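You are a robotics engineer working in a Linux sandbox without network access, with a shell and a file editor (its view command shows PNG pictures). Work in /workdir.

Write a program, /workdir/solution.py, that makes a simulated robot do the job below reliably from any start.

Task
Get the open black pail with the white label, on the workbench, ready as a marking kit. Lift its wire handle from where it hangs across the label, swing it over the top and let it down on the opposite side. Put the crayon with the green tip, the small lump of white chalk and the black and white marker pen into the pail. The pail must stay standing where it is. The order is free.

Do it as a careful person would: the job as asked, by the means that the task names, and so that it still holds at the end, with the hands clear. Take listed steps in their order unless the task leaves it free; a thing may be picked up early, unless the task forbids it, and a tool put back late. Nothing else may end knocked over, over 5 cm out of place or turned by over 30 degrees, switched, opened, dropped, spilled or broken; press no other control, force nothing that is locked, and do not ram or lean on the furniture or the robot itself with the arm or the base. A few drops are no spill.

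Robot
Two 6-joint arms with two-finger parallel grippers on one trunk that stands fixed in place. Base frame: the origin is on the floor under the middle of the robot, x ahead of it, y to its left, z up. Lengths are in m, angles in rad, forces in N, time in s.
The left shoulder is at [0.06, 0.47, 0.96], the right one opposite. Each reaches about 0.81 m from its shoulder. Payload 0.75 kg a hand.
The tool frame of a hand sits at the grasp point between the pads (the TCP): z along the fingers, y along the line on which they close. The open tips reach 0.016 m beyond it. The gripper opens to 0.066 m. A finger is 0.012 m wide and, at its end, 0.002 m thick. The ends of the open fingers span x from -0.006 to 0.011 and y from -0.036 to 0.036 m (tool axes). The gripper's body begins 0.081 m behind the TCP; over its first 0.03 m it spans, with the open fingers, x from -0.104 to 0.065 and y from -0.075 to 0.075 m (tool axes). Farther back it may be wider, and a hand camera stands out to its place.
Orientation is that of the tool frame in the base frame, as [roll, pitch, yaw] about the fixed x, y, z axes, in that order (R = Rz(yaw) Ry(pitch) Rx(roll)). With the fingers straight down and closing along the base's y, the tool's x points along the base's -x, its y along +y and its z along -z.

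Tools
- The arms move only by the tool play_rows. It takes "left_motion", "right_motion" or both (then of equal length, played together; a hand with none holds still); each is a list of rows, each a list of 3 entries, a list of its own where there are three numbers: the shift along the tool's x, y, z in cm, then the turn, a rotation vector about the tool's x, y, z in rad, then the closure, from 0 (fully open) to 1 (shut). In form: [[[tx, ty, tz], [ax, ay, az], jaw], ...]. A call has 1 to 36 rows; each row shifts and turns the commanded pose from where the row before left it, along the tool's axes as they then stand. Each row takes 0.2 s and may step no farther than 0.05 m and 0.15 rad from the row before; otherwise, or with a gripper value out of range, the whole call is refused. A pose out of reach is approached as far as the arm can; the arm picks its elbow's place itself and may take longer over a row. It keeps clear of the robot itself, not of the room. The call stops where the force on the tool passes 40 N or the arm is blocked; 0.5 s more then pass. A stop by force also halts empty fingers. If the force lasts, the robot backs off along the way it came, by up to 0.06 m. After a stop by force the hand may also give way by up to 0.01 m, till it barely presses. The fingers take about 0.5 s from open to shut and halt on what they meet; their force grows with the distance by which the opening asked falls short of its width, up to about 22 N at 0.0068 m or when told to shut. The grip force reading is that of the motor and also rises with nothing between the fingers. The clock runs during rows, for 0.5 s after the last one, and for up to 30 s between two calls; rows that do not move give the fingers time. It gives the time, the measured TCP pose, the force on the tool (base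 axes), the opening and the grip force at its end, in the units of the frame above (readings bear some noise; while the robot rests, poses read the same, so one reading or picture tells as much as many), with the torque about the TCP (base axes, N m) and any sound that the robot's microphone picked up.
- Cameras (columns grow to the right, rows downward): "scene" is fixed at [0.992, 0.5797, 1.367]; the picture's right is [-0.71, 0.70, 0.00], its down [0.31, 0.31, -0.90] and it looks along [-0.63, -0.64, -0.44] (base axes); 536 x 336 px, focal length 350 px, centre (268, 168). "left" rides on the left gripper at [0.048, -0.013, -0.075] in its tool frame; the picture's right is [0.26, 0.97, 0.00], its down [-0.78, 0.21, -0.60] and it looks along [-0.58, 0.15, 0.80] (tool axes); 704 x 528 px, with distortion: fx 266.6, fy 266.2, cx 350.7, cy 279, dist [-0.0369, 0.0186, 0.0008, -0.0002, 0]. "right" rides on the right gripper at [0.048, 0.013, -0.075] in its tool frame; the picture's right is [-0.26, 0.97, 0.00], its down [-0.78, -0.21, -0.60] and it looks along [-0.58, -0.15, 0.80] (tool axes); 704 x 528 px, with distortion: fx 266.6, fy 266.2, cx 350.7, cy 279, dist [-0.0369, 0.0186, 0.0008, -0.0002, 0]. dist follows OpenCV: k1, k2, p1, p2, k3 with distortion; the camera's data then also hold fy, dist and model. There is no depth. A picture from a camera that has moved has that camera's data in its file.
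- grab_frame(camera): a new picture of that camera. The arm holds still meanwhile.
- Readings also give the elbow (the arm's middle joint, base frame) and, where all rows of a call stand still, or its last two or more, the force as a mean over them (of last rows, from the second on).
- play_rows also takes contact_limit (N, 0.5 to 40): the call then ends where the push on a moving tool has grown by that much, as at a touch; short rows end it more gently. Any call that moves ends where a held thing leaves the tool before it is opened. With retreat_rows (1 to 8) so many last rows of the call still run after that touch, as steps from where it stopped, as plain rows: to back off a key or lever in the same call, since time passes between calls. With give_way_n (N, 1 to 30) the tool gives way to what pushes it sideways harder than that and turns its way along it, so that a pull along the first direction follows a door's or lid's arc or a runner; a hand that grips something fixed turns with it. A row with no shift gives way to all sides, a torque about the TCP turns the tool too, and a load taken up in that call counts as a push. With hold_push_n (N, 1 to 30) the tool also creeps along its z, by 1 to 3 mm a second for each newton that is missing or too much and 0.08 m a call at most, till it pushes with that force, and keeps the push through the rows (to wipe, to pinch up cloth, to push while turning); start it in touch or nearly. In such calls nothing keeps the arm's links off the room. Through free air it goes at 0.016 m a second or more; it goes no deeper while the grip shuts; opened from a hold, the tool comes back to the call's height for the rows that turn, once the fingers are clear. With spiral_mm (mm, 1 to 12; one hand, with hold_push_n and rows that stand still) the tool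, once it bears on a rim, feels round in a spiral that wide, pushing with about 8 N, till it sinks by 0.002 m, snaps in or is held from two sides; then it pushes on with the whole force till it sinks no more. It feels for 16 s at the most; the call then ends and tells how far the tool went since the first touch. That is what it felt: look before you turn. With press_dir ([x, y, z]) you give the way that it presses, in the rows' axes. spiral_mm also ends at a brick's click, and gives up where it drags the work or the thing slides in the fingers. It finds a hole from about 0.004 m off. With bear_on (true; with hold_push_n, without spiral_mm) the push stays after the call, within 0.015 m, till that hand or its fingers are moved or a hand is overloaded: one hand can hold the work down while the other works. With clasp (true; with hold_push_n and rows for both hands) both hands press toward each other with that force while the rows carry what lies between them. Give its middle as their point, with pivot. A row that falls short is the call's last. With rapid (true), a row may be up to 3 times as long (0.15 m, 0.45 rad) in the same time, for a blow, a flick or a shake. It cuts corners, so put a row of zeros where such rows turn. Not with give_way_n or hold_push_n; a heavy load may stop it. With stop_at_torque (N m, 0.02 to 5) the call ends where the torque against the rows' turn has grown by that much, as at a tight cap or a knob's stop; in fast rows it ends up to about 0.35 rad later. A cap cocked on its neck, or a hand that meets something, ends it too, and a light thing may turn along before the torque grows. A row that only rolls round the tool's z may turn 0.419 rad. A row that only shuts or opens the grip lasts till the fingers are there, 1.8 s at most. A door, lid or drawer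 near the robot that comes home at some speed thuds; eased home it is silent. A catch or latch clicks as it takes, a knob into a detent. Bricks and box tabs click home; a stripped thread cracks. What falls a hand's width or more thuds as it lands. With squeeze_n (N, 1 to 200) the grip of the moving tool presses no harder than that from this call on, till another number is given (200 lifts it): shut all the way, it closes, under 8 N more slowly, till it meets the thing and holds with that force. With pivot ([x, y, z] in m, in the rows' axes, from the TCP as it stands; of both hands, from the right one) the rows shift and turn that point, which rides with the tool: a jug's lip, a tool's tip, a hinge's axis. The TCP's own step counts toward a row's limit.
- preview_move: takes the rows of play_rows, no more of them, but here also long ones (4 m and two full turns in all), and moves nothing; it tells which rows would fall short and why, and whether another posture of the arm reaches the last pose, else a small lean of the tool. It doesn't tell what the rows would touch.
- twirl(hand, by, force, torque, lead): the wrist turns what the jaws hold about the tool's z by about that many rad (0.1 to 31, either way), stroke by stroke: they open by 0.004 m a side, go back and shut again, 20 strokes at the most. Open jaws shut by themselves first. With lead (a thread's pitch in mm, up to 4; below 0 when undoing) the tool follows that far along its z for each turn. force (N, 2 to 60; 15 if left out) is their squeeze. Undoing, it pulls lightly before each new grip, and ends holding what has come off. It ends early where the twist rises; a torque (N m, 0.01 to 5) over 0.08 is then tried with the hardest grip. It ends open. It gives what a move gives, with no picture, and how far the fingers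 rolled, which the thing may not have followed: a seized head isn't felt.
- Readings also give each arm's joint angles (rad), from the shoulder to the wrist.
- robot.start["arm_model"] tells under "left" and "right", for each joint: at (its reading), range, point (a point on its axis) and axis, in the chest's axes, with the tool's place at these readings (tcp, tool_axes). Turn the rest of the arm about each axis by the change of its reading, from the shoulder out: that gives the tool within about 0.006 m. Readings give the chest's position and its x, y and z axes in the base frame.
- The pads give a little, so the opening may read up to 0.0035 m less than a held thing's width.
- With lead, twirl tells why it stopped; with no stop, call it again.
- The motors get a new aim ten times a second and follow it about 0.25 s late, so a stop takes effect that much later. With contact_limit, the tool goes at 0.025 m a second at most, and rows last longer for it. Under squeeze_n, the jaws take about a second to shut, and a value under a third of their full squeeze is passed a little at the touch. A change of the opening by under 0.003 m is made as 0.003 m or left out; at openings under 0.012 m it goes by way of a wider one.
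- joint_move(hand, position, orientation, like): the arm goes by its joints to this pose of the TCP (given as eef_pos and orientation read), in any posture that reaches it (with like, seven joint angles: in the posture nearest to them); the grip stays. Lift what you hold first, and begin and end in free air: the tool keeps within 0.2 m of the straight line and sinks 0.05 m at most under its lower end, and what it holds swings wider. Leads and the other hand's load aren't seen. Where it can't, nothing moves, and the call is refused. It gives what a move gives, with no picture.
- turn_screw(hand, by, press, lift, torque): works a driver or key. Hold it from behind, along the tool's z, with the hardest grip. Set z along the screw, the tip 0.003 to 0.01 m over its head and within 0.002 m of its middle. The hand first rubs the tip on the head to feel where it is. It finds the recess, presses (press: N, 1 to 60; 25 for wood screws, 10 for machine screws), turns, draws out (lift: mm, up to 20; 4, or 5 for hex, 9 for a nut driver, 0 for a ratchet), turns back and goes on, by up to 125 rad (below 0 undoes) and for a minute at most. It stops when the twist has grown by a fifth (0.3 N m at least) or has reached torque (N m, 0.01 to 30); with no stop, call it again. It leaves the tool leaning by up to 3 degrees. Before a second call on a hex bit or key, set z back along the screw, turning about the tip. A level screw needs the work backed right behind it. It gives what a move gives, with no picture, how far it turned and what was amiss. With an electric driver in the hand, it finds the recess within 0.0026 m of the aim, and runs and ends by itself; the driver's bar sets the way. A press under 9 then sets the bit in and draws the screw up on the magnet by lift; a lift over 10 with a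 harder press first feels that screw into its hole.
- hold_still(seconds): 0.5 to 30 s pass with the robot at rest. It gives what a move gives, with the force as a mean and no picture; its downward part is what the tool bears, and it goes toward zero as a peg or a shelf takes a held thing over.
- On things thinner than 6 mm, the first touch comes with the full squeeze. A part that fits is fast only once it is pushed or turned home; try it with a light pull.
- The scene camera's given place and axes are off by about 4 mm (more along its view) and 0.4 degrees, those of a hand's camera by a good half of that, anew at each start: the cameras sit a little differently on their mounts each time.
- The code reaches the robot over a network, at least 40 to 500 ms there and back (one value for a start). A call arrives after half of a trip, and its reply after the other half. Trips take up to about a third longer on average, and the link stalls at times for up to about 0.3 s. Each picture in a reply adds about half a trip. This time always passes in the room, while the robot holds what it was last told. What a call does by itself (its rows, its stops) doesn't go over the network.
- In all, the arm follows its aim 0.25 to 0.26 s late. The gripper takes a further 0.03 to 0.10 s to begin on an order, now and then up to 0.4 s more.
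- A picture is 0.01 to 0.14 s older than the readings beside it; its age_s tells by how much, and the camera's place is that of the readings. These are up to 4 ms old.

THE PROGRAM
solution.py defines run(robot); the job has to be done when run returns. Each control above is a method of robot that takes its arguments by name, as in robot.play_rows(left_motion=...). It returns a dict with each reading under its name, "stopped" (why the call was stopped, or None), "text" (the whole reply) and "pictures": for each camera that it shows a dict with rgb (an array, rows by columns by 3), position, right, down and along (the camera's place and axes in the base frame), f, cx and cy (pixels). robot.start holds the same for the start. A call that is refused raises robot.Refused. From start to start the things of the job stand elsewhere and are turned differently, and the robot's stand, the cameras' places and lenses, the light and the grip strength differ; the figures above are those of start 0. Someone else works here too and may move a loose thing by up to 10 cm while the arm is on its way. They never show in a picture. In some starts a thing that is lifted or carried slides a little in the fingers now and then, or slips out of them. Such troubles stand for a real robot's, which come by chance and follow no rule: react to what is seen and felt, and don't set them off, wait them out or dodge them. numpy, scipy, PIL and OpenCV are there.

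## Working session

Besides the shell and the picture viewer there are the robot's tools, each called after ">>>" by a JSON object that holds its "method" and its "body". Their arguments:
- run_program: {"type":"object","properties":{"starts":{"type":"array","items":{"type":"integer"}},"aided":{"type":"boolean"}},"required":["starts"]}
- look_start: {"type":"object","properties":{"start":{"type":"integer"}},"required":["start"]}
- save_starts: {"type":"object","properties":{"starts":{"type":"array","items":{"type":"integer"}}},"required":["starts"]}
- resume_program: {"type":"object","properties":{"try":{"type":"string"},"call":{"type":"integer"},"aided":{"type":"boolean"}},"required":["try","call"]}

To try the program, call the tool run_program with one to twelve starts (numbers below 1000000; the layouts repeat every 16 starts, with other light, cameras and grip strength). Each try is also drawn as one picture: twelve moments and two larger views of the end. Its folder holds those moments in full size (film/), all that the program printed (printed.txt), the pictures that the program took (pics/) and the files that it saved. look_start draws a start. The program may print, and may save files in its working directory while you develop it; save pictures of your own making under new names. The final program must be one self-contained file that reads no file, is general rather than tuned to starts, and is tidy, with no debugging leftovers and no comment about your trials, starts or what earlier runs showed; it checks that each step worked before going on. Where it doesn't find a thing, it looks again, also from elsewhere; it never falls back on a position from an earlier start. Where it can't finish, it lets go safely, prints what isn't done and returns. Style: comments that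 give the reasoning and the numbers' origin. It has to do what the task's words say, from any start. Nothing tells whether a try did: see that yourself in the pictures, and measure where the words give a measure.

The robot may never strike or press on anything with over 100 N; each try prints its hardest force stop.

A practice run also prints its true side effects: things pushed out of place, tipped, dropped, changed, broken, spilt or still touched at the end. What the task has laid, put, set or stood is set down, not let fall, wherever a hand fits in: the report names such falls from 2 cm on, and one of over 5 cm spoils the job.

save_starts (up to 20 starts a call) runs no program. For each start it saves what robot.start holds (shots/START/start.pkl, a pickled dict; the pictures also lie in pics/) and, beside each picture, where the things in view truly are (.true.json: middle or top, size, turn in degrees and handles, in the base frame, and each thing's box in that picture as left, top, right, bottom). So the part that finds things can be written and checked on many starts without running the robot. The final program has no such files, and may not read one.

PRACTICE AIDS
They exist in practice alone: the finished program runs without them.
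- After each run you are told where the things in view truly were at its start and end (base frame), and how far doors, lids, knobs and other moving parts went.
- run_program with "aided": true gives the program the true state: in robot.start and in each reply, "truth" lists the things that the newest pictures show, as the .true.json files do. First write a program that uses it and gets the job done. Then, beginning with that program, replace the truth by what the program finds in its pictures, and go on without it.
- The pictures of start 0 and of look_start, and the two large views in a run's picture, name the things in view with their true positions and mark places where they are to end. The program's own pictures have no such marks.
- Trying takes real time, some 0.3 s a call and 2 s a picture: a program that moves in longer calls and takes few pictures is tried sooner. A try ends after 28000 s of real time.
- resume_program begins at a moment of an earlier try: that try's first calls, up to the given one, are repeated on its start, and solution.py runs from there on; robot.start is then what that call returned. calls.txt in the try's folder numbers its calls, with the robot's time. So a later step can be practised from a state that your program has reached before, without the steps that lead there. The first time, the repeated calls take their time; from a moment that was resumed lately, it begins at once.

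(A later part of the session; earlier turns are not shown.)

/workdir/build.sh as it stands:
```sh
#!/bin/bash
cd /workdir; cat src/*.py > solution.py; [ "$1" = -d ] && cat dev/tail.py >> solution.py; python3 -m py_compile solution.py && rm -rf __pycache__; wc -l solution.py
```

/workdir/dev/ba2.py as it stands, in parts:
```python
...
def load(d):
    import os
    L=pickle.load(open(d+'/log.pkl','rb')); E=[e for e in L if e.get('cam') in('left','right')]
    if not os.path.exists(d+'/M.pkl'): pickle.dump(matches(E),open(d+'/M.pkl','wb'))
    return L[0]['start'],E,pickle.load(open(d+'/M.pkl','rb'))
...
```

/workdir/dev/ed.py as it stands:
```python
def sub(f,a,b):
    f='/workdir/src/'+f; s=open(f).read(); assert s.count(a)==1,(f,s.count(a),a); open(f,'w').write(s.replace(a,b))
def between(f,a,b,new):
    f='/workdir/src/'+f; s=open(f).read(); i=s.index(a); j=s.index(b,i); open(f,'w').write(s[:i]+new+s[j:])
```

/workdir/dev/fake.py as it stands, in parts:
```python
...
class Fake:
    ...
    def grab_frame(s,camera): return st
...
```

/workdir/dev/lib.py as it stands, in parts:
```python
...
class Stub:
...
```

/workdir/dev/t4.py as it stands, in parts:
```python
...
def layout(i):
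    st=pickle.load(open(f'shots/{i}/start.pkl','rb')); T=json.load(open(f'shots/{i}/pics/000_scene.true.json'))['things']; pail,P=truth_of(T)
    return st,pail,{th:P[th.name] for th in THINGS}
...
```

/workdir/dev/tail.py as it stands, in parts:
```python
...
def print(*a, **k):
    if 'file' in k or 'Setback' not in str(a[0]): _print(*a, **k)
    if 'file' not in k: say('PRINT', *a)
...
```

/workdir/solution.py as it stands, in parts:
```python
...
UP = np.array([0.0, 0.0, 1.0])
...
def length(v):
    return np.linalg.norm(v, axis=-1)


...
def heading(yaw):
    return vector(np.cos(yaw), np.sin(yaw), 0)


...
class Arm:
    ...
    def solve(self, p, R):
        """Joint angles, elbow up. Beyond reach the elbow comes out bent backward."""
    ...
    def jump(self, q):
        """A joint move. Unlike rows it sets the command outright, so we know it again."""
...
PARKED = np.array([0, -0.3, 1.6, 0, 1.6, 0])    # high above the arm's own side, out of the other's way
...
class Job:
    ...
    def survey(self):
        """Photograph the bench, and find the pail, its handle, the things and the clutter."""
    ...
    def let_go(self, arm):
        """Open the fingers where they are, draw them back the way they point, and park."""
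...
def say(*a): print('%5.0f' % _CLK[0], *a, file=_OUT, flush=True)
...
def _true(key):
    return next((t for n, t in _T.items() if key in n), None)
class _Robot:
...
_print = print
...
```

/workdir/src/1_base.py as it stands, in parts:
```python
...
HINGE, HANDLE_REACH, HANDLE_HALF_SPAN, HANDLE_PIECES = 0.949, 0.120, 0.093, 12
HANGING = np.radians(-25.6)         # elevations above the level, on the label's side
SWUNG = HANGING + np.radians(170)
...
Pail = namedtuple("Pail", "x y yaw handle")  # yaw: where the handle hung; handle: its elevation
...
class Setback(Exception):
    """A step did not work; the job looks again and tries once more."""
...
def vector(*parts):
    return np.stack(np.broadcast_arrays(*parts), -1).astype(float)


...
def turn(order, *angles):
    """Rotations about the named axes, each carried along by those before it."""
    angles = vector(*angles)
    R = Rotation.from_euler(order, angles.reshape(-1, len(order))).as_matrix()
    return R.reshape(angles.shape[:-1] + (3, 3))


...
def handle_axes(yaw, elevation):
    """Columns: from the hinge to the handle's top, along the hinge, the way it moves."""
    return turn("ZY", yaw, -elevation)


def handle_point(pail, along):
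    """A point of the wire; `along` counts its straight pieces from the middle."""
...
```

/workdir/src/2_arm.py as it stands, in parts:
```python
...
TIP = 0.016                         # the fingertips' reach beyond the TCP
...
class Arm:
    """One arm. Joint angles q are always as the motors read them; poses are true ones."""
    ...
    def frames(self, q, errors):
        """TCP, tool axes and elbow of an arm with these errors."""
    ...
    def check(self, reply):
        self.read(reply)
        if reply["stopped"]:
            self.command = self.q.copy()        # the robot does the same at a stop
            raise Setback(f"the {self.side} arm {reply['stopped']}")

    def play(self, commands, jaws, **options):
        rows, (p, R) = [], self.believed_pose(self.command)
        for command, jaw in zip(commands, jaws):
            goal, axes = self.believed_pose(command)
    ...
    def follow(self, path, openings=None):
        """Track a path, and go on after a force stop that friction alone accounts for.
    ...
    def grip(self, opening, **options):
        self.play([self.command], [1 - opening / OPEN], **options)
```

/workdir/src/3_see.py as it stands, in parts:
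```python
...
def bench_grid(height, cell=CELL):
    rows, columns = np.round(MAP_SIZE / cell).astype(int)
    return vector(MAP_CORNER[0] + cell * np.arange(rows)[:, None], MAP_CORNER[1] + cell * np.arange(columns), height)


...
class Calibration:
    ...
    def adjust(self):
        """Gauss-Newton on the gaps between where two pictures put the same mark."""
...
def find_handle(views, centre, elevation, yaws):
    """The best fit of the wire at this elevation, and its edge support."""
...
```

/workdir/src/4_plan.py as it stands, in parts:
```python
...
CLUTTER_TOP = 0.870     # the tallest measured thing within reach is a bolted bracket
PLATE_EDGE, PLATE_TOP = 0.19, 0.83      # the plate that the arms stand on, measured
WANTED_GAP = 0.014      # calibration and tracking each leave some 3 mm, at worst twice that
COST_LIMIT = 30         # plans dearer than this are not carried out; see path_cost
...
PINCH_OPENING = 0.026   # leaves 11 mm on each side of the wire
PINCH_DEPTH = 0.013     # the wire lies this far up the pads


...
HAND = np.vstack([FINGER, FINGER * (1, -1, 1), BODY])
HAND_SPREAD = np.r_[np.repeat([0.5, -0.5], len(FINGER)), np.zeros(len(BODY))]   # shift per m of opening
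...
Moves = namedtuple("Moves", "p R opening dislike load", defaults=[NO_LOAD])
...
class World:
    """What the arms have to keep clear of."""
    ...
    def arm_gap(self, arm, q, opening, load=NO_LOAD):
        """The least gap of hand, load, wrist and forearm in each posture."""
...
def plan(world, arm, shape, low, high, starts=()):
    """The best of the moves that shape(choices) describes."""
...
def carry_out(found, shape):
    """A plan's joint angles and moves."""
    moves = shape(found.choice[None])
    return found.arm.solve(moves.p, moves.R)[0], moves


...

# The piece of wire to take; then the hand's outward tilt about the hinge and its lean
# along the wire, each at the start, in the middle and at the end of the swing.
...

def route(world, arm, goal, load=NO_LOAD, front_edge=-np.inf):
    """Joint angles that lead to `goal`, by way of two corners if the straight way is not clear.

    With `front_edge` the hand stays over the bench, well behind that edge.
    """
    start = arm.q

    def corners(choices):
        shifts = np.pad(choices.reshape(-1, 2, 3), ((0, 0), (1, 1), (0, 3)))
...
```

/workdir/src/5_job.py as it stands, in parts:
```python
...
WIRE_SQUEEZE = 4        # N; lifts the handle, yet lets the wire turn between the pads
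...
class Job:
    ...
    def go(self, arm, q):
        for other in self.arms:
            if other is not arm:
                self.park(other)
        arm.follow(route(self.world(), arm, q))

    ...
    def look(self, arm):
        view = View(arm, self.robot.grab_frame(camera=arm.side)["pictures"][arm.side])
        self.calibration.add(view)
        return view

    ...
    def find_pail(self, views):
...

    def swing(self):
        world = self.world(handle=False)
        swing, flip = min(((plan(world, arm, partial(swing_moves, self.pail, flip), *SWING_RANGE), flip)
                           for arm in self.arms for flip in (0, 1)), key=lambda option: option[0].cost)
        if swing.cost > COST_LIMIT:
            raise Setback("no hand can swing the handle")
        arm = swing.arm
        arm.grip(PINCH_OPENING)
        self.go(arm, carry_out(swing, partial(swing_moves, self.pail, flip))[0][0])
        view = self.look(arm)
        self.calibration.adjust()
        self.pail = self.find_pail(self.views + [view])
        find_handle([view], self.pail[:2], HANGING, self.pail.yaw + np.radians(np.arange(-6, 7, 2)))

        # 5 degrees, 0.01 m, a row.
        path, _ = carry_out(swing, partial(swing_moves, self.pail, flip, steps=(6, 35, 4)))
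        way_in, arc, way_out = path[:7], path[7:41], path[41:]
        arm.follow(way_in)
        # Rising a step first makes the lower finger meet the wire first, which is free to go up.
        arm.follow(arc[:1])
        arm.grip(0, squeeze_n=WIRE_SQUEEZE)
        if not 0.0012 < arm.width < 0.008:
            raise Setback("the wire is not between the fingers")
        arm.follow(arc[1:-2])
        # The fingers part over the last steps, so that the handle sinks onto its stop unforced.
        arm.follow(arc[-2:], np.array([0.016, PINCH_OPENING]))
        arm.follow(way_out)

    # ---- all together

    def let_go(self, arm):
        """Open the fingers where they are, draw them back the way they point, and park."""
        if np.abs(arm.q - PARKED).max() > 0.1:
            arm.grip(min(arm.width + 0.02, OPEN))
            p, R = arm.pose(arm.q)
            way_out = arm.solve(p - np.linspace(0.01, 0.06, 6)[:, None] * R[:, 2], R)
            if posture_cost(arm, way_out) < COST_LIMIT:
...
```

```bash
cd /workdir; ls runs; for d in runs/019_* runs/020_* runs/021_*; do echo == $d; grep -E "EXP|PRINT|STOP|plan swing" $d/out.txt | cut -c1-220; done; cat dev/exp_depth.py; cat dev/lib.py
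```

```text
002_start0
003_start0
004_start0
005_start11
005_start2
006_start0
006_start5
007_start5
008_start2
009_start14
010_start14
011_start14
012_start17
012_start2
012_start22
012_start31
013_start2
014_start17
014_start22
014_start25
014_start31
015_start17
015_start2
016_start2
017_start0
017_start1
017_start3
017_start4
017_start5
017_start6
018_start0
018_start1
018_start4
018_start7
018_start8
018_start9
019_start1
019_start15
019_start7
020_start1
021_start1
021_start2
== runs/019_start1
   53 plan swing l 5.0 [ 0.57  0.46  0.9   0.48 -0.03 -0.03 -0.  ]
   53 plan swing l 5.0 [ 0.61  0.47  0.48  0.47 -0.   -0.    0.  ]
   53 plan swing r 10.1 [1.3  1.53 1.05 0.18 0.34 0.35 0.55]
   53 plan swing r 8.0 [ 1.46  1.47  0.69 -0.68  0.28  0.34  0.51]
   88 EXP fwd (4, 0, 0, 0) -0:3/0.0 -0:3/0.0 -0:3/0.0 -0:3/0.0 -0:3/0.0 -0:3/25.6 total 3 mm 0 deg
  107 STOP call 45 stopped in row 5 (left hand): the held thing left the tool; the commanded pose is now the 
  115 EXP fwd (1, 0, 0, 0) 0:1/3.6 75:19/3.6 93:24/4.0 LOST -0:-4/20.0 total 7 mm -25 deg
  138 EXP fwd (4, 0, 0, 0.009) 0:-4/3.6 77:16/3.6 94:16/9.0 116:16/9.0 155:-2/0.0 170:-2/25.6 total 2 mm 2 deg
  158 EXP rev (4, 0, 0, 0.009) 170:-6/3.6 146:-10/3.6 170:-9/9.0 170:-9/9.0 170:-9/0.0 170:-9/25.8 total 9 mm 1 deg
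  174 STOP call 82 stopped in row 4 (left hand): the held thing left the tool; the commanded pose is now the 
  181 EXP rev (4, -4, 0, 0) 170:-8/3.6 149:-16/3.6 129:-28/3.6 LOST -0:-31/20.0 total 31 mm 2 deg
  201 STOP call 93 stopped in row 4 (left hand): the held thing left the tool; the commanded pose is now the 
  208 EXP fwd (1, -4, 0, 0) 0:-5/3.6 76:14/3.6 LOST -0:17/20.4 total 17 mm -1 deg
  231 EXP fwd (4, -4, 0, 0.009) 0:-4/3.6 77:13/3.6 94:13/9.2 118:13/9.2 154:1/0.0 170:1/26.0 total 1 mm 1 deg
  251 EXP rev (4, -4, 0, 0.009) 170:-10/2.8 146:-14/3.6 124:-20/9.0 93:-20/9.0 14:-6/0.0 -0:-6/25.6 total 6 mm -2 deg
  268 EXP fwd (1, 4, 0, 0) -0:0/0.0 -0:0/0.0 -0:0/0.0 -0:0/0.0 -0:0/0.0 -0:0/25.6 total 0 mm 0 deg
  292 EXP fwd (4, 4, 0, 0.009) -0:0/0.0 -0:0/0.0 -0:0/10.0 -0:0/10.0 -0:0/0.0 -0:0/25.6 total 0 mm 0 deg
  314 EXP fwd (4, 4, 0, 0) -0:1/0.0 -0:1/0.0 -0:1/0.0 -0:1/0.0 -0:1/0.0 -0:1/25.8 total 1 mm 0 deg
== runs/019_start15
   64 plan swing l 5.2 [1.09 1.64 0.86 0.94 0.42 0.1  0.03]
   64 plan swing l 5.0 [-0.93  0.46  0.54  0.98  0.01 -0.02 -0.03]
   64 plan swing r 15.0 [ 1.6   1.02  0.51 -0.2   0.06  0.31  0.74]
   64 plan swing r 8.3 [ 1.86  1.45  0.24 -0.13 -0.03  0.29  0.7 ]
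  105 EXP fwd (4, 0, 0, 0) -0:2/0.0 -0:2/0.0 -0:2/0.0 -0:2/0.0 -0:2/0.0 -0:2/25.5 total 2 mm 1 deg
  128 STOP call 45 stopped in row 5 (left hand): the held thing left the tool; the commanded pose is now the 
  138 EXP fwd (1, 0, 0, 0) 0:-1/3.0 76:20/3.7 96:24/3.7 LOST 170:-56/20.0^9 total 140 mm 4 deg
  168 EXP rev (1, 0, 0, 0) 170:15/0.0^8 170:15/0.0^8 170:15/0.0^8 170:15/0.0^8 170:15/0.0^8 170:15/25.9^8 total 16 mm -1 deg
  200 EXP rev (4, 0, 0, 0.009) 170:9/0.0 170:9/0.0 170:9/8.1 170:9/8.1 170:9/0.0 170:9/26.3 total 17 mm -26 deg
  230 EXP rev (4, -4, 0, 0) 170:5/0.0 170:5/0.0 170:5/0.0 170:5/0.0 170:5/0.0 170:5/25.9 total 5 mm 0 deg
  250 STOP call 91 stopped in row 5 (left hand): the held thing left the tool; the commanded pose is now the 
  258 EXP rev (1, -4, 0, 0) 170:0/3.7 148:-8/3.7 LOST 170:-8/20.7 total 9 mm 0 deg
  291 EXP rev (4, -4, 0, 0.009) 169:-4/3.3 151:-16/3.7 170:-16/9.2 170:-16/9.2 170:-16/0.0 170:-9/26.3 total 10 mm 1 deg
  321 EXP rev (1, 4, 0, 0) 170:0/0.0 170:0/0.0 170:0/0.0 170:0/0.0 170:0/0.0 170:0/25.5 total 0 mm 0 deg
  354 EXP rev (4, 4, 0, 0.009) 170:0/0.0 170:0/0.0 170:0/10.0 170:0/10.0 170:0/0.0 170:0/26.3 total 0 mm 0 deg
  384 EXP rev (4, 4, 0, 0) 170:0/0.0 170:0/0.0 170:0/0.0 170:0/0.0 170:0/0.0 170:0/25.5 total 0 mm 0 deg
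== runs/019_start7
   62 plan swing l 5.9 [ 1.49  1.39  0.73  0.79 -0.18 -0.05  0.11]
   62 plan swing l 2.6 [-0.62  1.45  1.33  1.01  0.18  0.2   0.23]
  101 EXP fwd (4, 0, 0, 0) 7:0/1.5 83:-1/1.1 104:-0/1.1 127:3/1.1 159:-4/1.1 170:-4/25.5 total 4 mm 3 deg
  121 STOP call 45 stopped in row 16 (left hand): the held thing left the tool; the commanded pose is now the
  130 EXP rev (4, 0, 0, 0) 169:1/3.4 146:-1/3.4 120:-0/3.4 94:0/3.4 LOST -0:14/20.1 total 16 mm 1 deg
  159 EXP fwd (1, 0, 0, 0) 1:0/1.9 82:0/2.3 102:0/1.9 127:1/1.5 161:-9/0.0 170:-9/26.2 total 9 mm 1 deg
  183 EXP rev (1, 0, 0, 0) 170:2/0.0 170:2/0.0 170:2/0.0 170:2/0.0 170:2/0.0 170:2/26.2 total 2 mm 1 deg
  215 EXP rev (4, 0, 0, 0.009) 170:2/0.0 170:2/0.0 170:2/8.0 170:2/8.0 170:2/0.0 170:2/26.6 total 2 mm 1 deg
  244 EXP rev (4, -4, 0, 0) 170:1/0.0 170:1/0.0 170:1/0.0 170:1/0.0 170:1/0.0 170:1/25.8 total 1 mm 0 deg
  267 STOP call 102 stopped in row 6 (left hand): the held thing left the tool; the commanded pose is now the 
  275 EXP rev (1, -4, 0, 0) 170:-3/3.8 147:-5/3.8 121:-6/3.8 LOST -0:-145/20.1 total 145 mm 50 deg
  306 EXP fwd (4, -4, 0, 0.009) -0:0/3.4 73:21/3.8 91:21/9.5 105:21/9.5 153:-11/0.0 170:-11/25.8 total 16 mm 12 deg
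  338 EXP rev (4, -4, 0, 0.009) 169:-3/3.4 146:-6/3.8 170:-6/9.1 170:-6/9.1 170:-6/0.0 170:-6/25.8 total 6 mm 0 deg
  372 EXP rev (1, 4, 0, 0) 170:1/0.0 170:1/0.0 170:1/0.0 170:1/0.0 170:1/0.0 170:1/25.8 total 1 mm 0 deg
  392 EXP rev (4, 4, 0, 0.009) 170:0/0.0 170:0/0.0 170:0/8.0 170:0/8.0 170:0/0.0 170:0/25.8 total 0 mm 0 deg
  409 EXP rev (4, 4, 0, 0) 170:0/0.0 170:0/0.0 170:0/0.0 170:0/0.0 170:0/0.0 170:0/25.8 total 0 mm 0 deg
== runs/020_start1
   70 EXP tilt 1.5 d 0 w 0.0 wire in tool [ 0.  -2.9 16.9] pail moved [1. 0. 0.] -0.0
   78 EXP tilt 1.5 d 4 w 3.6 wire in tool [ 1.6 -1.1 12.2] pail moved [0. 0. 0.] 1.0
   86 EXP tilt 1.5 d 8 w 3.6 wire in tool [ 1.5 -1.1  7.9] pail moved [0. 0. 0.] 1.1
   92 EXP tilt 1.5 d 12 w 0.0 wire in tool [ 1.6 -1.2 77.5] pail moved [0. 0. 0.] -0.0
   97 EXP tilt 1.5 d 16 w 0.0 wire in tool [ 1.3  0.1 79.2] pail moved [0. 0. 0.] -0.0
  102 EXP tilt 1.5 d 20 w 0.0 wire in tool [ 2.4 -1.3 79.6] pail moved [0. 0. 0.] -0.0
  108 EXP tilt 1.5 d 24 w 0.0 wire in tool [ 2.2  0.4 97.8] pail moved [0. 0. 0.] -0.0
  123 EXP tilt 0.46 d 0 w 0.0 wire in tool [-2.  54.8 41.3] pail moved [0. 0. 0.] -0.0
  133 EXP tilt 0.46 d 4 w 0.0 wire in tool [-0.9 53.7 35.6] pail moved [0. 0. 0.] -0.0
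  142 EXP tilt 0.46 d 8 w 0.0 wire in tool [-0.3 52.  29.7] pail moved [0. 0. 0.] -0.0
  151 EXP tilt 0.46 d 12 w 0.0 wire in tool [-0.2 51.4 24.6] pail moved [0. 0. 0.] -0.0
  160 EXP tilt 0.46 d 16 w 0.0 wire in tool [-0.5 43.1 21.4] pail moved [0. 0. 0.] -0.0
  169 EXP tilt 0.46 d 20 w 0.0 wire in tool [ 0.7 38.8 16.9] pail moved [0. 0. 0.] -0.0
  178 EXP tilt 0.46 d 24 w 0.0 wire in tool [ 0.5 36.6 12.9] pail moved [0. 0. 0.] -0.0
  187 EXP tilt 0.46 d 28 w 0.0 wire in tool [-0.6 34.3  7.4] pail moved [0. 0. 0.] -0.0
  196 EXP tilt 0.46 d 32 w 0.0 wire in tool [-0.7 30.5  3. ] pail moved [0. 0. 0.] -0.0
  205 EXP tilt 0.46 d 36 w 0.0 wire in tool [-2.1 29.2 -3.9] pail moved [0. 0. 0.] -0.0
== runs/021_start1
   71 EXP tilt 1.5 d 0 w 0.0 wire in tool [ 2.  -1.3 15.8] pail moved [ 3. -1.  0.] -0.0
   80 EXP tilt 1.5 d 4 w 3.6 wire in tool [ 2.7 -0.8 11.7] pail moved [0. 0. 0.] 0.5
   88 EXP tilt 1.5 d 8 w 3.6 wire in tool [ 4.3 -1.5  9.1] pail moved [0. 0. 0.] 1.1
   95 EXP tilt 1.5 d 12 w 0.0 wire in tool [ 3.7 -0.  78.7] pail moved [0. 0. 0.] -0.0
  100 EXP tilt 1.5 d 16 w 0.0 wire in tool [ 2.9 -0.2 79.8] pail moved [0. 0. 0.] -0.0
  105 EXP tilt 1.5 d 20 w 0.0 wire in tool [ 4.8 -0.6 79.8] pail moved [0. 0. 0.] -0.0
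  110 EXP tilt 1.5 d 24 w 0.0 wire in tool [ 4.8 -0.3 79.8] pail moved [0. 0. 0.] -0.0
  116 EXP tilt 0.46 d 0 w 0.0 wire in tool [ 3.7  0.5 80. ] pail moved [0. 0. 0.] -0.0
  122 EXP tilt 0.46 d 4 w 0.0 wire in tool [ 4.1  0.1 80.4] pail moved [0. 0. 0.] -0.0
  127 EXP tilt 0.46 d 8 w 0.0 wire in tool [ 3.5  0.1 80.4] pail moved [0. 0. 0.] -0.0
  132 EXP tilt 0.46 d 12 w 0.0 wire in tool [ 4.1 -0.1 80.2] pail moved [0. 0. 0.] -0.0
  137 EXP tilt 0.46 d 16 w 0.0 wire in tool [ 2.9  0.6 80.2] pail moved [0. 0. 0.] -0.0
  142 EXP tilt 0.46 d 20 w 0.0 wire in tool [ 5.   0.6 80.4] pail moved [0. 0. 0.] -0.0
  148 EXP tilt 0.46 d 24 w 0.0 wire in tool [ 4.7  0.6 80.4] pail moved [0. 0. 0.] -0.0
  153 EXP tilt 0.46 d 28 w 0.0 wire in tool [ 4.9  1.7 80.4] pail moved [0. 0. 0.] -0.0
  158 EXP tilt 0.46 d 32 w 0.0 wire in tool [ 3.4  0.8 80.2] pail moved [0. 0. 0.] -0.0
  163 EXP tilt 0.46 d 36 w 0.0 wire in tool [ 4.2  0.7 80.4] pail moved [0. 0. 0.] -0.0
== runs/021_start2
   81 STOP call 29 stopped in row 18 (left hand): the force on the tool passed its limit at 40 N (the reading

def _truth(J):
    r = J.robot.r.grab_frame(camera='scene'); T = {t['name']: t for t in r['truth']}
    for n, t in T.items(): _T[n] = t
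    h = _true('wire handle'); return np.array(_true('primer pail')['centre']), np.arctan2(h['axis'][0], -h['axis'][1]), h['now']
def _exp(J):
    global PINCH_DEPTH
    for a in J.arms: a.jump(PARKED)
    J.survey(); c0, y0, _ = _truth(J); P0 = J.pail; arm = J.arms[0]
    for tilt, depths in ((1.5, (0, 4, 8, 12, 16, 20, 24)), (.46, (0, 4, 8, 12, 16, 20, 24, 28, 32, 36))):
        ch = np.array([[.5, tilt, .9, .5, 0, 0, 0]]); PINCH_DEPTH = .013
        flip = min((0, 1), key=lambda f: posture_cost(arm, arm.solve(*swing_moves(J.pail, f, ch)[:2])[:, :4])[0])
        for d in depths:
            c, y, now = _truth(J); J.pail = Pail(P0.x + c[0] - c0[0], P0.y + c[1] - c0[1], P0.yaw + y - y0, HANGING)
            PINCH_DEPTH = d / 1000; m = swing_moves(J.pail, flip, ch, steps=(6, 35, 4)); path = arm.solve(m.p, m.R)[0][:7]
            arm.grip(.02)
            if d == 0: J.go(arm, path[0])
            arm.follow(path); arm.grip(0, squeeze_n=4); w = arm.width
            p, R = arm.pose(arm.q); loc = (handle_point(J.pail, .5) - p) @ R; c1, y1, n1 = _truth(J)
            J.robot.grab_frame(camera='left')
            say('EXP tilt', tilt, 'd', d, 'w %.1f' % (w * 1e3), 'wire in tool', _mm(loc), 'pail moved', _mm(c1 - c), n1)
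            arm.grip(.02); arm.follow(path[::-1])
def run(robot):
    for t in robot.start.get('truth') or []: _T[t['name']] = t
    _J.append(Job(_Robot(robot)))
    try: _exp(_J[0])
    except BaseException: say(traceback.format_exc()); _print('CRASH')
    pickle.dump(dict(start={k: v for k, v in robot.start.items() if k != 'pictures'}, looks=_LOG), open('log.pkl', 'wb'))
import glob,pickle,time,sys,os
sys.path.insert(0,'/workdir/dev')
exec(''.join(open(f).read() for f in sorted(glob.glob('/workdir/src/*.py'))))
from vis import mont,save,poly
np.set_printoptions(suppress=True,linewidth=220,precision=3)
class Stub:
    def __init__(s,st): s.start=st
def truth_of(T):
    T={t['name']:t for t in T}; h=T['wire handle of the pail']; P={}
    for th in THINGS:
        t=[t for n,t in T.items() if th.name in n]
        if t: P[th.name]=Place(*t[0]['centre'][:2],np.radians(t[0]['yaw']))
    return Pail(*h['pivot'][:2],np.arctan2(h['axis'][0],-h['axis'][1]),HANGING),P
def wrap(a,p=2*np.pi): return (a+p/2)%p-p/2
```

```bash
cd /workdir; cat dev/replay.py; python3 - <<'E'
import json
T=json.load(open('shots/0/pics/000_scene.true.json'))['things']
for t in T:
    if 'pail' in t['name'] or 'handle' in t['name']: print(t)
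E
```

```text
# rebuild the views of a run from its log.pkl
exec(open('/workdir/dev/lib.py').read())
def replay(folder,upto=None,adjust=True):
    L=pickle.load(open(folder+'/log.pkl','rb')); st=L['start']; st['pictures']={h:next(l['pic'] for l in L['looks'] if l['side']==h) for h in('left','right')}
    arms=[Arm(Stub(st),'left'),Arm(Stub(st),'right')]; cal=Calibration(arms); V=[]
    for i,l in enumerate(L['looks'][:upto]):
        a=arms[l['side']=='right']; a.q=l['q']; a.width=l['width']
        v=View(a,l['pic']); v.rgb=l['pic']['rgb']; v.log=l; cal.add(v); V.append(v)
        if i==9: cal.adjust()
    cal.adjust(); return arms,cal,V
def draw(v,pail=None):
    im=v.rgb.copy(); im[(v.free<.5)&(cv2.dilate(v.free,np.ones((3,3)))>.5)]=(255,0,255)
    if pail:
        c=ring(pail[:2],RIM_RADIUS,RIM,60); poly(im,v.project(np.r_[c,c[:1]]),(0,255,0))
        poly(im,v.project(handle_point(pail,np.linspace(-6,6,13))),(255,0,0))
    return im
{'name': 'wire handle of the pail', 'centre': [0.494, 0.018, 0.919], 'moves': 'turns', 'axis': [-0.89, 0.45, 0.0], 'pivot': [0.522, 0.074, 0.949], 'now': -0.0, 'shut_open': [0.0, 170.0]}
{'name': 'primer pail', 'centre': [0.522, 0.074, 0.889], 'size': [0.17, 0.166, 0.178], 'yaw': 90.0, 'tilt': 0, 'foot_top_z': [0.8, 0.978], 'box': [221, 174, 298, 275]}
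```

```bash
cd /workdir
cat > /tmp/l.py <<'E'
import sys; sys.path.insert(0,'/workdir/dev')
from t4 import *
for i in range(16):
    st,pail,P=layout(i); a=Arm(Stub(st),'left'); print(i,np.round(pail[:2],3),'%.0f'%np.degrees(pail.yaw),a.shoulder.round(3),[np.round(p[:2],2).tolist() for p in P.values()])
E
python3 /tmp/l.py; grep -h FARMISS runs/02[01]*/out.txt | head -2 | cut -c1-900; grep -h -i "reach" runs/021_start1/calls.txt | head -3 | cut -c1-400
```

```text
0 [0.522 0.074] -117 [0.06 0.47 0.96] [[0.46, -0.31], [0.66, -0.22], [0.48, 0.25]]
1 [0.444 0.131] 154 [0.06 0.47 0.96] [[0.61, -0.06], [0.56, -0.26], [0.56, 0.38]]
2 [0.47  0.045] -159 [0.06 0.47 0.96] [[0.5, -0.18], [0.53, -0.12], [0.54, 0.29]]
3 [ 0.457 -0.004] 141 [0.06 0.47 0.96] [[0.6, -0.17], [0.58, -0.26], [0.58, 0.36]]
4 [0.441 0.06 ] -20 [0.06 0.47 0.96] [[0.36, -0.26], [0.5, -0.15], [0.5, 0.38]]
5 [ 0.416 -0.035] 117 [0.06 0.47 0.96] [[0.39, -0.3], [0.52, -0.31], [0.47, 0.32]]
6 [0.393 0.052] 53 [0.06 0.47 0.96] [[0.31, -0.16], [0.47, -0.27], [0.37, 0.35]]
7 [ 0.446 -0.002] 63 [0.06 0.47 0.96] [[0.51, -0.17], [0.45, -0.26], [0.55, 0.43]]
8 [0.433 0.139] -121 [0.06 0.47 0.96] [[0.39, -0.02], [0.46, -0.26], [0.5, 0.37]]
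9 [ 0.501 -0.039] 61 [0.06 0.47 0.96] [[0.5, -0.17], [0.56, -0.29], [0.54, 0.15]]
10 [0.54  0.082] -38 [0.06 0.47 0.96] [[0.48, -0.26], [0.48, -0.1], [0.55, 0.26]]
11 [ 0.466 -0.002] 153 [0.06 0.47 0.96] [[0.47, -0.28], [0.45, -0.18], [0.53, 0.36]]
12 [0.434 0.093] 174 [0.06 0.47 0.96] [[0.54, -0.08], [0.44, -0.29], [0.5, 0.32]]
13 [0.495 0.013] 160 [0.06 0.47 0.96] [[0.53, -0.15], [0.59, -0.32], [0.56, 0.27]]
14 [0.391 0.03 ] 61 [0.06 0.47 0.96] [[0.48, -0.16], [0.54, -0.35], [0.53, 0.19]]
15 [0.528 0.076] 157 [0.06 0.47 0.96] [[0.5, -0.32], [0.55, -0.22], [0.56, 0.2]]
   93 FARMISS _exp [ 1.497  0.389  2.567 -1.85   1.424  1.477] [ 1.219  0.447  2.443 -2.117  1.336  1.438] "clock: 93.1\nleft_eef_pos: [0.2704, 0.2019, 0.9014]\nleft_orientation: [1.665, 0.084, 1.353]\nleft_ft_force: [-2.1, 6.0, 6.2]\nleft_moment: [-0.01, -0.09, 0.12]\nleft_width: 0.0204\nleft_grasp_force: 0.0\nleft_joint angles: [1.497, 0.389, 0.0, 2.567, -1.85, 1.424, 1.477]\nleft_elbow: [0.0729, 0.3019, 1.2151]\nleft hand out of reach, approached as far as the arm can: row 2 (row 2: the arm would meet the robot's body; short by 0.004 m and 0.0 rad)\nright_eef_pos: [0.3609, -0.4709, 1.1488]\nright_orientation: [3.142, 0.232, 3.14]\nright_ft_force: [4.0, 0.4, 1.4]\nright_moment: [0.02, -0.02, -0.05]\nright_width: 0.0\nright_grasp_force: 25.5\nright_joint angles: [-0.003, -0.309, 0.0, 1.611, 0.0, 1.606, -0.002]\nr"
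   98 FARMISS _exp [ 1.499  0.389  2.566 -1.843  1.419  1.471] [ 1.207  0.45   2.434 -2.129  1.33   1.436] "clock: 98.3\nleft_eef_pos: [0.2696, 0.2018, 0.9003]\nleft_orientation: [1.67, 0.08, 1.352]\nleft_ft_force: [2.6, -0.5, -0.5]\nleft_moment: [-0.01, 0.17, -0.15]\nleft_width: 0.02\nleft_grasp_force: 0.0\nleft_joint angles: [1.499, 0.389, 0.0, 2.566, -1.843, 1.419, 1.471]\nleft_elbow: [0.0719, 0.3012, 1.215]\nleft hand out of reach, approached as far as the arm can: row 1 (row 1: the arm would meet the robot's body; short by 0.009 m and 0.017 rad)\nright_eef_pos: [0.3607, -0.471, 1.1491]\nright_orientation: [3.142, 0.234, 3.14]\nright_ft_force: [3.6, -0.2, 0.5]\nright_moment: [0.05, -0.05, -0.04]\nright_width: 0.0\nright_grasp_force: 25.0\nright_joint angles: [-0.003, -0.309, 0.0, 1.613, 0.0, 1.606, -0.002]\nri"
```

```bash
cd /workdir; cat > /tmp/l.py <<'E'
import sys; sys.path.insert(0,'/workdir/dev')
from t4 import *
st,pail,P=layout(1); a=Arm(Stub(st),'left')
for q in ([1.497,0.389,2.567,-1.85,1.424,1.477],[1.219,0.447,2.443,-2.117,1.336,1.438]):
    q=np.array(q); p,R,e=a.frames(q,a.errors); w=p-a.hand*R[:,2]
    H=p+(HAND+vector(0,.02*HAND_SPREAD,0))@R.T
    g=np.hypot(np.maximum(H[:,0]-PLATE_EDGE,0),np.maximum(H[:,2]-PLATE_TOP,0)); i=g.argmin()
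    print('tcp',p,'wrist',w,'elbow',e,'z',R[:,2],'x',R[:,0],'nearest',H[i],HAND[i],g[i],'lowest',H[H[:,2].argmin()])
E
python3 /tmp/l.py
```

```text
tcp [0.27  0.202 0.902] wrist [0.077 0.246 0.92 ] elbow [0.072 0.301 1.215] z [ 0.97  -0.224 -0.093] x [ 0.216  0.973 -0.085] nearest [0.191 0.196 0.833] [-0.017 -0.077 -0.069] 0.003281367499552004 lowest [0.202 0.246 0.829]
tcp [0.342 0.182 0.894] wrist [0.149 0.228 0.914] elbow [0.123 0.298 1.205] z [ 0.969 -0.227 -0.1  ] x [ 0.22   0.972 -0.082] nearest [0.235 0.17  0.83 ] [-0.03  -0.077 -0.095] 0.044873104348674864 lowest [0.274 0.228 0.822]
```

View /workdir/start0/pics/000_scene.png

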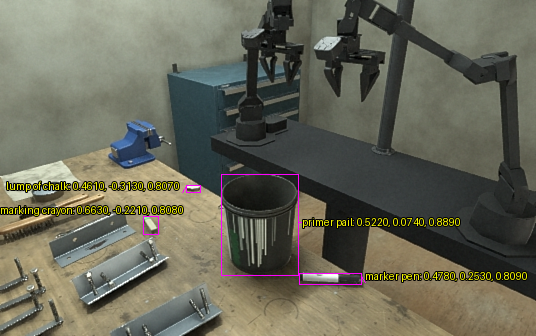

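```bash
cd /workdir; cat > /tmp/e.py <<'E'
import sys; sys.path.insert(0,'/workdir/dev')
from ed import *
between('4_plan.py','# The piece of wire to take;','def route(','''# The swing's stages: up to the wire, lifting, over the top, lowering, away. Near the top a
# pinch a few mm off the handle's circle would lift or drag the light pail, so between these
# elevations the wire only rests in the fingers' fork and slides along them as it needs to.
LOOSE = np.radians([25, 105])

# The piece of wire to take; then the hand's roll about it and lean along it between the stages.
# At no roll the fingers point at the hinge; a fork rolled by over 0.95 rad would lose the wire.
SWING_RANGE = (-3.99, 0.2, -0.8, -0.95, -1.9, *[-0.8] * 4), (3.99, 1.9, 0.8, 0.8, 0.8, *[0.8] * 4)


def swing_moves(pail, flip, choices, steps=(3, 3, 5, 3, 2)):
    """Round the hinge with the wire; `steps` counts the poses of each stage, after the very first.

    The pads close square to the middle of one straight piece. Askew they would
    turn the light pail until the wire lay flat on them.
    """
    stage = np.interp(np.arange(sum(steps) + 1), np.cumsum([0, *steps]), range(6))
    blend = np.array([np.interp(stage, range(1, 5), knot) for knot in np.eye(4)])
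    piece, rolls, leans = np.floor(choices[:, :1]) + 0.5, choices[:, 1:5], choices[:, 5:9]
    # A lower finger aims 5 mm high, so that it meets the wire first, which is free to go up.
    elevation = vector(HANGING + 0.045 * np.cos(rolls[:, 0]), *LOOSE, SWUNG) @ blend
    angle = piece * np.pi / HANDLE_PIECES
    bend = np.arctan2(HANDLE_REACH * np.sin(angle), HANDLE_HALF_SPAN * np.cos(angle))
    pointing_in = np.array([[0, 0, -1], [-1, 0, 0], [0, 1, 0]])
    R = (handle_axes(pail.yaw, elevation) @ turn("ZY", bend, -rolls @ blend) @ pointing_in
         @ turn("YZ", leans @ blend, flip * np.pi))
    # How far up the fingers the wire lies: the hanging handle is only 0.027 m off the wall.
    depth = np.interp(stage, [0, 1, 2, 2.25, 4, 5], [-0.055, 0.012, 0.012, 0.02, 0.02, -0.035])
    p = (handle_point(pail._replace(handle=elevation), piece)
         + (depth - TIP)[:, None] * R[..., 2] - 0.002 * R[..., 0])
    # Pieces far from the middle have a short lever, and a lean that changes in a pinch twists the wire.
    dislike = ((piece[:, 0] / 1.5) ** 2 + ((leans / 0.4) ** 2).mean(1) + ((np.diff(leans)[:, ::2] / 0.3) ** 2).sum(1)
               + ((rolls / (1.5, 0.6, 0.6, 1.5)) ** 2).sum(1))
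    return Moves(p, R, np.where((stage > 1) & (stage < 4), FORK_OPENING, PINCH_OPENING), dislike)


''')
sub('4_plan.py','''PINCH_DEPTH = 0.013     # the wire lies this far up the pads
''','''FORK_OPENING = 0.010    # leaves 3 mm, in which it can slide and turn
''')
sub('4_plan.py','''PLATE_EDGE, PLATE_TOP = 0.19, 0.83      # the plate that the arms stand on, measured''',
'''PLATE_EDGE, PLATE_TOP = 0.20, 0.84      # the plate under the arms, measured, and 0.01 m for the robot's own caution''')
between('5_job.py','    def swing(self):','    # ---- all together','''    def swing(self):
        world = self.world(handle=False)
        options = [(plan(world, arm, partial(swing_moves, self.pail, flip), *SWING_RANGE), flip)
                   for arm in self.arms for flip in (0, 1)]
        options = sorted((option for option in options if option[0].cost < COST_LIMIT), key=lambda option: option[0].cost)
        if not options:
            raise Setback("no hand can swing the handle")
        swing, flip = options[(self.tries["handle"] - 1) % len(options)]    # each try takes the next best
        arm = swing.arm
        arm.grip(PINCH_OPENING)
        self.go(arm, carry_out(swing, partial(swing_moves, self.pail, flip))[0][0])
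        view = self.look(arm)
        self.calibration.adjust()
        self.pail = self.find_pail(self.views + [view])
        find_handle([view], self.pail[:2], HANGING, self.pail.yaw + np.radians(np.arange(-6, 7, 2)))

        steps = 6, 10, 16, 8, 5     # each of 0.01 m, or 5 degrees of the handle
        path, _ = carry_out(swing, partial(swing_moves, self.pail, flip, steps=steps))
        way_in, lifting, over, lowering, way_out = np.split(path, np.cumsum(steps[:-1]) + 1)
        arm.follow(way_in)
        arm.grip(0, squeeze_n=WIRE_SQUEEZE)
        # The wire is 3.5 mm thick; behind the pads, where the fingers part, it reads less.
        if not 0.0005 < arm.width < 0.008:
            raise Setback("the wire is not between the fingers")
        arm.follow(lifting)
        arm.grip(FORK_OPENING)
        arm.follow(over)
        arm.grip(0, squeeze_n=WIRE_SQUEEZE)
        arm.follow(lowering[:-1])
        # The fingers part in the last step, so that the handle sinks onto its stop unforced.
        arm.follow(lowering[-1:], np.array([PINCH_OPENING]))
        arm.follow(way_out)

''')
sub('2_arm.py','''        if reply["stopped"]:
            self.command = self.q.copy()        # the robot does the same at a stop
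            raise Setback(f"the {self.side} arm {reply['stopped']}")
''','''        if reply["stopped"]:
            self.command = self.q.copy()        # the robot does the same at a stop
            raise Setback(f"the {self.side} arm {reply['stopped']}")
        if "out of reach" in reply["text"]:     # only the text tells of this
            self.command = self.q.copy()
            raise Setback(f"the {self.side} arm fell short of its aim")
''')
E
python3 /tmp/e.py
cat > dev/t5.py <<'E'
# swing planner on the 16 layouts and on random pails
from t4 import *
from multiprocessing import Pool
def one(i):
    st,pail,P=layout(i%16); arms=[Arm(Stub(st),h) for h in('left','right')]; cl=np.zeros(bench_grid(0).shape[:2],np.uint8)
    if i>=16:
        g=np.random.default_rng(i); pail=Pail(g.uniform(.38,.56),g.uniform(-.06,.16),g.uniform(-np.pi,np.pi),HANGING)
    t1=time.time(); W=World(pail,cl,{},handle=False); res=[]
    for a in arms:
        for flip in(0,1):
            sh=partial(swing_moves,pail,flip); res.append((plan(W,a,sh,*SWING_RANGE),sh))
    s,sh=min(res,key=lambda r:r[0].cost); q,m=carry_out(s,partial(sh,steps=(6,10,16,8,5)))
    return ' '.join(map(str,(i,'%.2f %.2f %4.0f'%(*pail[:2],np.degrees(pail.yaw)),[round(min(float(r[0].cost),99)) for r in res],np.floor(s.choice[0])+.5,np.degrees(s.choice[1:]).round().astype(int),'q2 %.2f gap %.3f'%(q[:,2].min(),W.arm_gap(s.arm,q,m.opening).min()),'t %.0f'%(time.time()-t1))))
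if __name__=='__main__':
    for l in Pool(os.cpu_count()).imap(one,range(int(sys.argv[1]),int(sys.argv[2]))): print(l)
E
nproc; time OMP_NUM_THREADS=1 python3 dev/t5.py 0 56
```

```text
2
0 0.52 0.07 -117 [4, 3, 99, 99] -1.5 [ 23   2   0 -32 -18 -14 -10 -10] q2 0.85 gap 0.010 t 6
1 0.44 0.13  154 [5, 6, 7, 9] 0.5 [ 33  14 -34 -88  35  30   7  10] q2 0.84 gap 0.009 t 6
2 0.47 0.04 -159 [2, 9, 11, 13] -0.5 [ 34   7  -8 -51   2  -2 -25 -30] q2 0.85 gap 0.012 t 7
3 0.46 -0.00  141 [11, 10, 5, 3] 1.5 [ 30   0   1 -12   0  -1   0  -1] q2 0.85 gap 0.008 t 6
4 0.44 0.06  -20 [22, 23, 5, 5] -1.5 [ 27   2  -3 -24 -33 -29  -6  -6] q2 0.82 gap 0.009 t 7
5 0.42 -0.04  117 [11, 10, 4, 4] 0.5 [ 35  15  -1 -17  45  43   5   5] q2 0.86 gap 0.010 t 6
6 0.39 0.05   53 [5, 1, 99, 99] 0.5 [ 28   3  -1 -37  -4  -3  15  16] q2 0.87 gap 0.014 t 6
7 0.45 -0.00   63 [9, 4, 99, 99] 1.5 [ 30  -4  -4 -37 -17 -16  15  15] q2 0.78 gap 0.010 t 7
8 0.43 0.14 -121 [1, 2, 99, 99] -0.5 [ 27  -2  -2 -20 -18 -18 -18 -19] q2 0.88 gap 0.012 t 7
9 0.50 -0.04   61 [7, 7, 99, 99] 1.5 [ 38  33  -9 -31  -3   6  40  36] q2 0.92 gap 0.008 t 7
10 0.54 0.08  -38 [99, 99, 7, 12] -1.5 [ 36  16 -12  -8 -37 -41 -28 -26] q2 0.83 gap 0.007 t 7
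11 0.47 -0.00  153 [8, 10, 6, 3] 1.5 [ 32  -6  -1 -19 -10  -9  12  13] q2 0.83 gap 0.009 t 7
12 0.43 0.09  174 [4, 7, 15, 12] 0.5 [ 35  -7 -34 -85   8   9 -18 -16] q2 0.83 gap 0.008 t 7
13 0.49 0.01  160 [10, 11, 7, 4] 1.5 [ 34  12  -4 -29 -11  -8  27  27] q2 0.79 gap 0.010 t 7
14 0.39 0.03   61 [6, 1, 99, 99] 0.5 [ 28   1  -5 -48 -10 -11  20  22] q2 0.86 gap 0.013 t 8
15 0.53 0.08  157 [9, 11, 11, 7] 1.5 [ 36  18   1 -43   5  12  46  43] q2 0.81 gap 0.008 t 8
16 0.48 0.03 -146 [2, 4, 12, 33] -1.5 [ 29   1   0   6  11   9 -10  -9] q2 0.83 gap 0.011 t 8
17 0.53 -0.02   21 [11, 9, 99, 99] 2.5 [ 19   9  -4 -25  29  26  -1  -4] q2 0.87 gap 0.005 t 9
18 0.45 0.10  -79 [7, 7, 9, 11] -2.5 [ 18  13  -7 -30 -42 -36   3   0] q2 1.01 gap 0.006 t 8
19 0.46 0.14  -81 [4, 4, 24, 16] -1.5 [ 20   6  -1 -13 -45 -39   6   6] q2 0.85 gap 0.011 t 8
20 0.43 0.04 -136 [2, 4, 10, 14] -0.5 [ 32   9   5  -5 -19 -18 -12 -12] q2 0.87 gap 0.009 t 8
21 0.52 0.07   76 [9, 2, 99, 99] 0.5 [ 32   4  -9 -71  -7  -4  30  28] q2 0.83 gap 0.012 t 8
22 0.45 -0.02 -148 [3, 4, 8, 7] -1.5 [ 33  -6   6   3   5   4 -11 -12] q2 0.87 gap 0.010 t 8
23 0.50 0.08 -134 [2, 3, 99, 99] -0.5 [ 29  -5   0 -40 -16 -14 -18 -18] q2 0.85 gap 0.011 t 8
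24 0.44 0.03   27 [3, 3, 61, 99] 1.5 [ 23  -3   1 -18  15  13   3   3] q2 0.85 gap 0.010 t 8
25 0.41 -0.06 -102 [9, 27, 4, 7] 0.5 [ 21   5 -36 -89  33  29 -18 -17] q2 0.85 gap 0.013 t 8
26 0.47 -0.01 -156 [3, 5, 8, 8] -1.5 [ 32   1   1 -17  11  10 -16 -18] q2 0.82 gap 0.009 t 8
27 0.51 0.01 -136 [3, 4, 21, 99] -1.5 [28  8 -2  4 -6 -5 -8 -9] q2 0.87 gap 0.009 t 7
28 0.53 0.13   96 [8, 3, 99, 99] 0.5 [ 28   0  -9 -65 -23 -20  32  31] q2 0.80 gap 0.011 t 7
29 0.39 0.05    7 [3, 3, 8, 8] 1.5 [ 20   2   3 -21  28  26  -8  -7] q2 0.87 gap 0.011 t 8
30 0.42 0.03 -147 [2, 4, 10, 10] -0.5 [ 35   9   6  -9  -7  -9 -22 -21] q2 0.91 gap 0.010 t 7
31 0.54 -0.05   62 [12, 5, 99, 99] 1.5 [ 34   9  -8 -40  -4  -4  32  39] q2 0.79 gap 0.009 t 7
32 0.41 0.07  -44 [99, 99, 3, 5] -1.5 [ 30  -1   6 -19   7   6 -13 -15] q2 0.81 gap 0.010 t 7
33 0.46 0.07  147 [6, 7, 9, 4] 1.5 [ 32  13 -18 -25   9  11  16  15] q2 0.84 gap 0.008 t 7
34 0.38 0.13  -93 [3, 4, 37, 14] -1.5 [ 24   5  -3 -19 -33 -30  13  13] q2 0.89 gap 0.010 t 8
35 0.44 0.04  157 [6, 9, 5, 3] 0.5 [ 35   2   7 -39   9  11  38  38] q2 0.85 gap 0.010 t 7
36 0.41 0.03  142 [7, 7, 4, 3] 1.5 [ 33   3 -10  -4   6   7   6   8] q2 0.87 gap 0.008 t 8
37 0.51 0.09 -155 [4, 9, 37, 99] -1.5 [ 30  -1  -3 -19  18  16 -15 -17] q2 0.78 gap 0.010 t 8
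38 0.47 -0.01   79 [8, 4, 99, 23] 0.5 [ 42   6 -26 -85  -6  -4  32  32] q2 0.82 gap 0.010 t 8
39 0.47 0.06 -131 [2, 4, 84, 99] -1.5 [25  1  1 16 -1 -2  7  7] q2 0.86 gap 0.011 t 7
40 0.51 0.09  159 [7, 9, 11, 10] 0.5 [  29   23  -50 -104   38   33  -18  -21] q2 0.83 gap 0.011 t 7
41 0.55 0.11 -135 [2, 4, 99, 99] -0.5 [ 30  17  -1 -28 -11 -11 -25 -27] q2 0.82 gap 0.011 t 7
42 0.52 0.04  129 [12, 13, 10, 5] 1.5 [28  5  1  0 31 27  9  7] q2 0.78 gap 0.009 t 7
43 0.50 -0.05 -173 [7, 9, 8, 6] 0.5 [ 26  -3 -29 -86 -41 -35  32  31] q2 0.79 gap 0.012 t 7
44 0.40 -0.00  -34 [99, 21, 2, 4] -1.5 [ 25   2  -2 -17   1   2  -4  -4] q2 0.86 gap 0.011 t 7
45 0.48 0.06   95 [8, 5, 77, 45] 0.5 [ 23  -1 -27 -83 -38 -34  25  23] q2 0.79 gap 0.012 t 7
46 0.54 -0.04  -82 [99, 99, 4, 9] -0.5 [ 38   0 -17 -77   6   5 -42 -42] q2 0.83 gap 0.011 t 7
47 0.51 0.11  -13 [35, 22, 10, 31] -2.5 [ 18  13   0 -26 -46 -40  -4  -6] q2 0.70 gap 0.006 t 8
48 0.45 0.07    5 [5, 4, 28, 27] 1.5 [ 21  12  12 -30  43  39 -18 -18] q2 0.85 gap 0.011 t 7
49 0.45 0.07  -39 [99, 99, 4, 5] -1.5 [ 28  -4  -3 -28  -8  -5 -11 -13] q2 0.80 gap 0.009 t 7
50 0.52 0.12   17 [4, 4, 99, 99] 1.5 [ 21   7  -4 -14  42  37   6   5] q2 0.84 gap 0.011 t 7
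51 0.55 0.01  -88 [25, 50, 9, 10] -1.5 [ 50  10 -26 -75  11  13 -31 -43] q2 0.81 gap 0.006 t 8
52 0.49 0.07    7 [8, 8, 24, 99] 2.5 [ 17   8  -7 -23  30  26  -6  -7] q2 0.87 gap 0.005 t 7
53 0.38 0.10  -61 [19, 20, 4, 9] -0.5 [ 37  14 -17 -82   6   4 -44 -42] q2 0.84 gap 0.011 t 7
54 0.42 0.05 -151 [2, 5, 10, 11] -0.5 [ 36   5  13 -32   1  -2 -20 -22] q2 0.99 gap 0.011 t 7
55 0.53 0.13 -101 [4, 4, 99, 99] -1.5 [ 22   2   4 -31 -28 -23  -6  -6] q2 0.83 gap 0.010 t 7
real	3m25.346s
user	6m13.728s
sys	0m26.181s
```

```bash
cd /workdir; cat > dev/exp_swing.py <<'E'

def _truth(J):
    r = J.robot.r.grab_frame(camera='scene'); T = {t['name']: t for t in r['truth']}
    for n, t in T.items(): _T[n] = t
    h = _true('wire handle'); return np.array(_true('primer pail')['centre']), np.arctan2(h['axis'][0], -h['axis'][1]), h['now']
def _exp(J):
    for a in J.arms: a.jump(PARKED)
    J.survey(); c0, y0, _ = _truth(J); P0 = J.pail
    J.places = {}
    world = J.world(handle=False)
    swing, flip = min(((plan(world, arm, partial(swing_moves, J.pail, flip), *SWING_RANGE), flip) for arm in J.arms for flip in (0, 1)), key=lambda o: o[0].cost)
    arm = swing.arm
    for dz, dx in EXPS:
      for rev in (0, 1):
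        c, y, now = _truth(J)
        if (now > 90) != rev: continue
        J.pail = Pail(P0.x + c[0] - c0[0], P0.y + c[1] - c0[1], P0.yaw + y - y0, SWUNG if rev else HANGING)
        steps = 6, 10, 16, 8, 5
        m = swing_moves(J.pail, flip, swing.choice[None], steps=steps)
        path = arm.solve(m.p + (dz * 1e-3 * UP + dx * 1e-3 * heading(J.pail.yaw)) * (1 - rev), m.R)[0]
        if rev: path, steps = np.delete(path, 40, 0)[::-1], (5, 7, 16, 10, 6)
        way_in, lifting, over, lowering, way_out = np.split(path, np.cumsum(steps[:-1]) + 1)
        log = []
        def note():
            c1, y1, n1 = _truth(J); log.append('%.0f:%.0f/%.1f' % (n1, -(c1 - c) @ heading(y) * 1e3, arm.width * 1e3) + ('^%.0f' % ((c1[2] - .889) * 1e3) if c1[2] > .8895 else '')); return c1, y1
        try:
            arm.grip(PINCH_OPENING)
            if length(arm.q - way_in[0]) > .3: J.go(arm, way_in[0])
            arm.follow(way_in); arm.grip(0, squeeze_n=WIRE_SQUEEZE); note()
            arm.follow(lifting); note(); arm.grip(FORK_OPENING)
            arm.follow(over); note(); arm.grip(0, squeeze_n=WIRE_SQUEEZE)
            arm.follow(lowering[:-1]); note()
            arm.follow(lowering[-1:], np.array([PINCH_OPENING])); arm.follow(way_out)
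        except Setback as e:
            log.append('LOST'); J.let_go(arm)
        c1, y1 = note()
        say('EXP', 'rev' if rev else 'fwd', (dz, dx), *log, 'total %.0f mm %.0f deg' % (length(c1 - c) * 1e3, np.degrees(y1 - y)))
EXPS = [(0, 0), (5, 0), (-5, 0), (0, 5), (0, -5), (5, 5)]
def run(robot):
    for t in robot.start.get('truth') or []: _T[t['name']] = t
    _J.append(Job(_Robot(robot)))
    try: _exp(_J[0])
    except BaseException: say(traceback.format_exc()); _print('CRASH')
E
./build.sh -d; cat dev/exp_swing.py >> solution.py
```

```text
1337 solution.py
```

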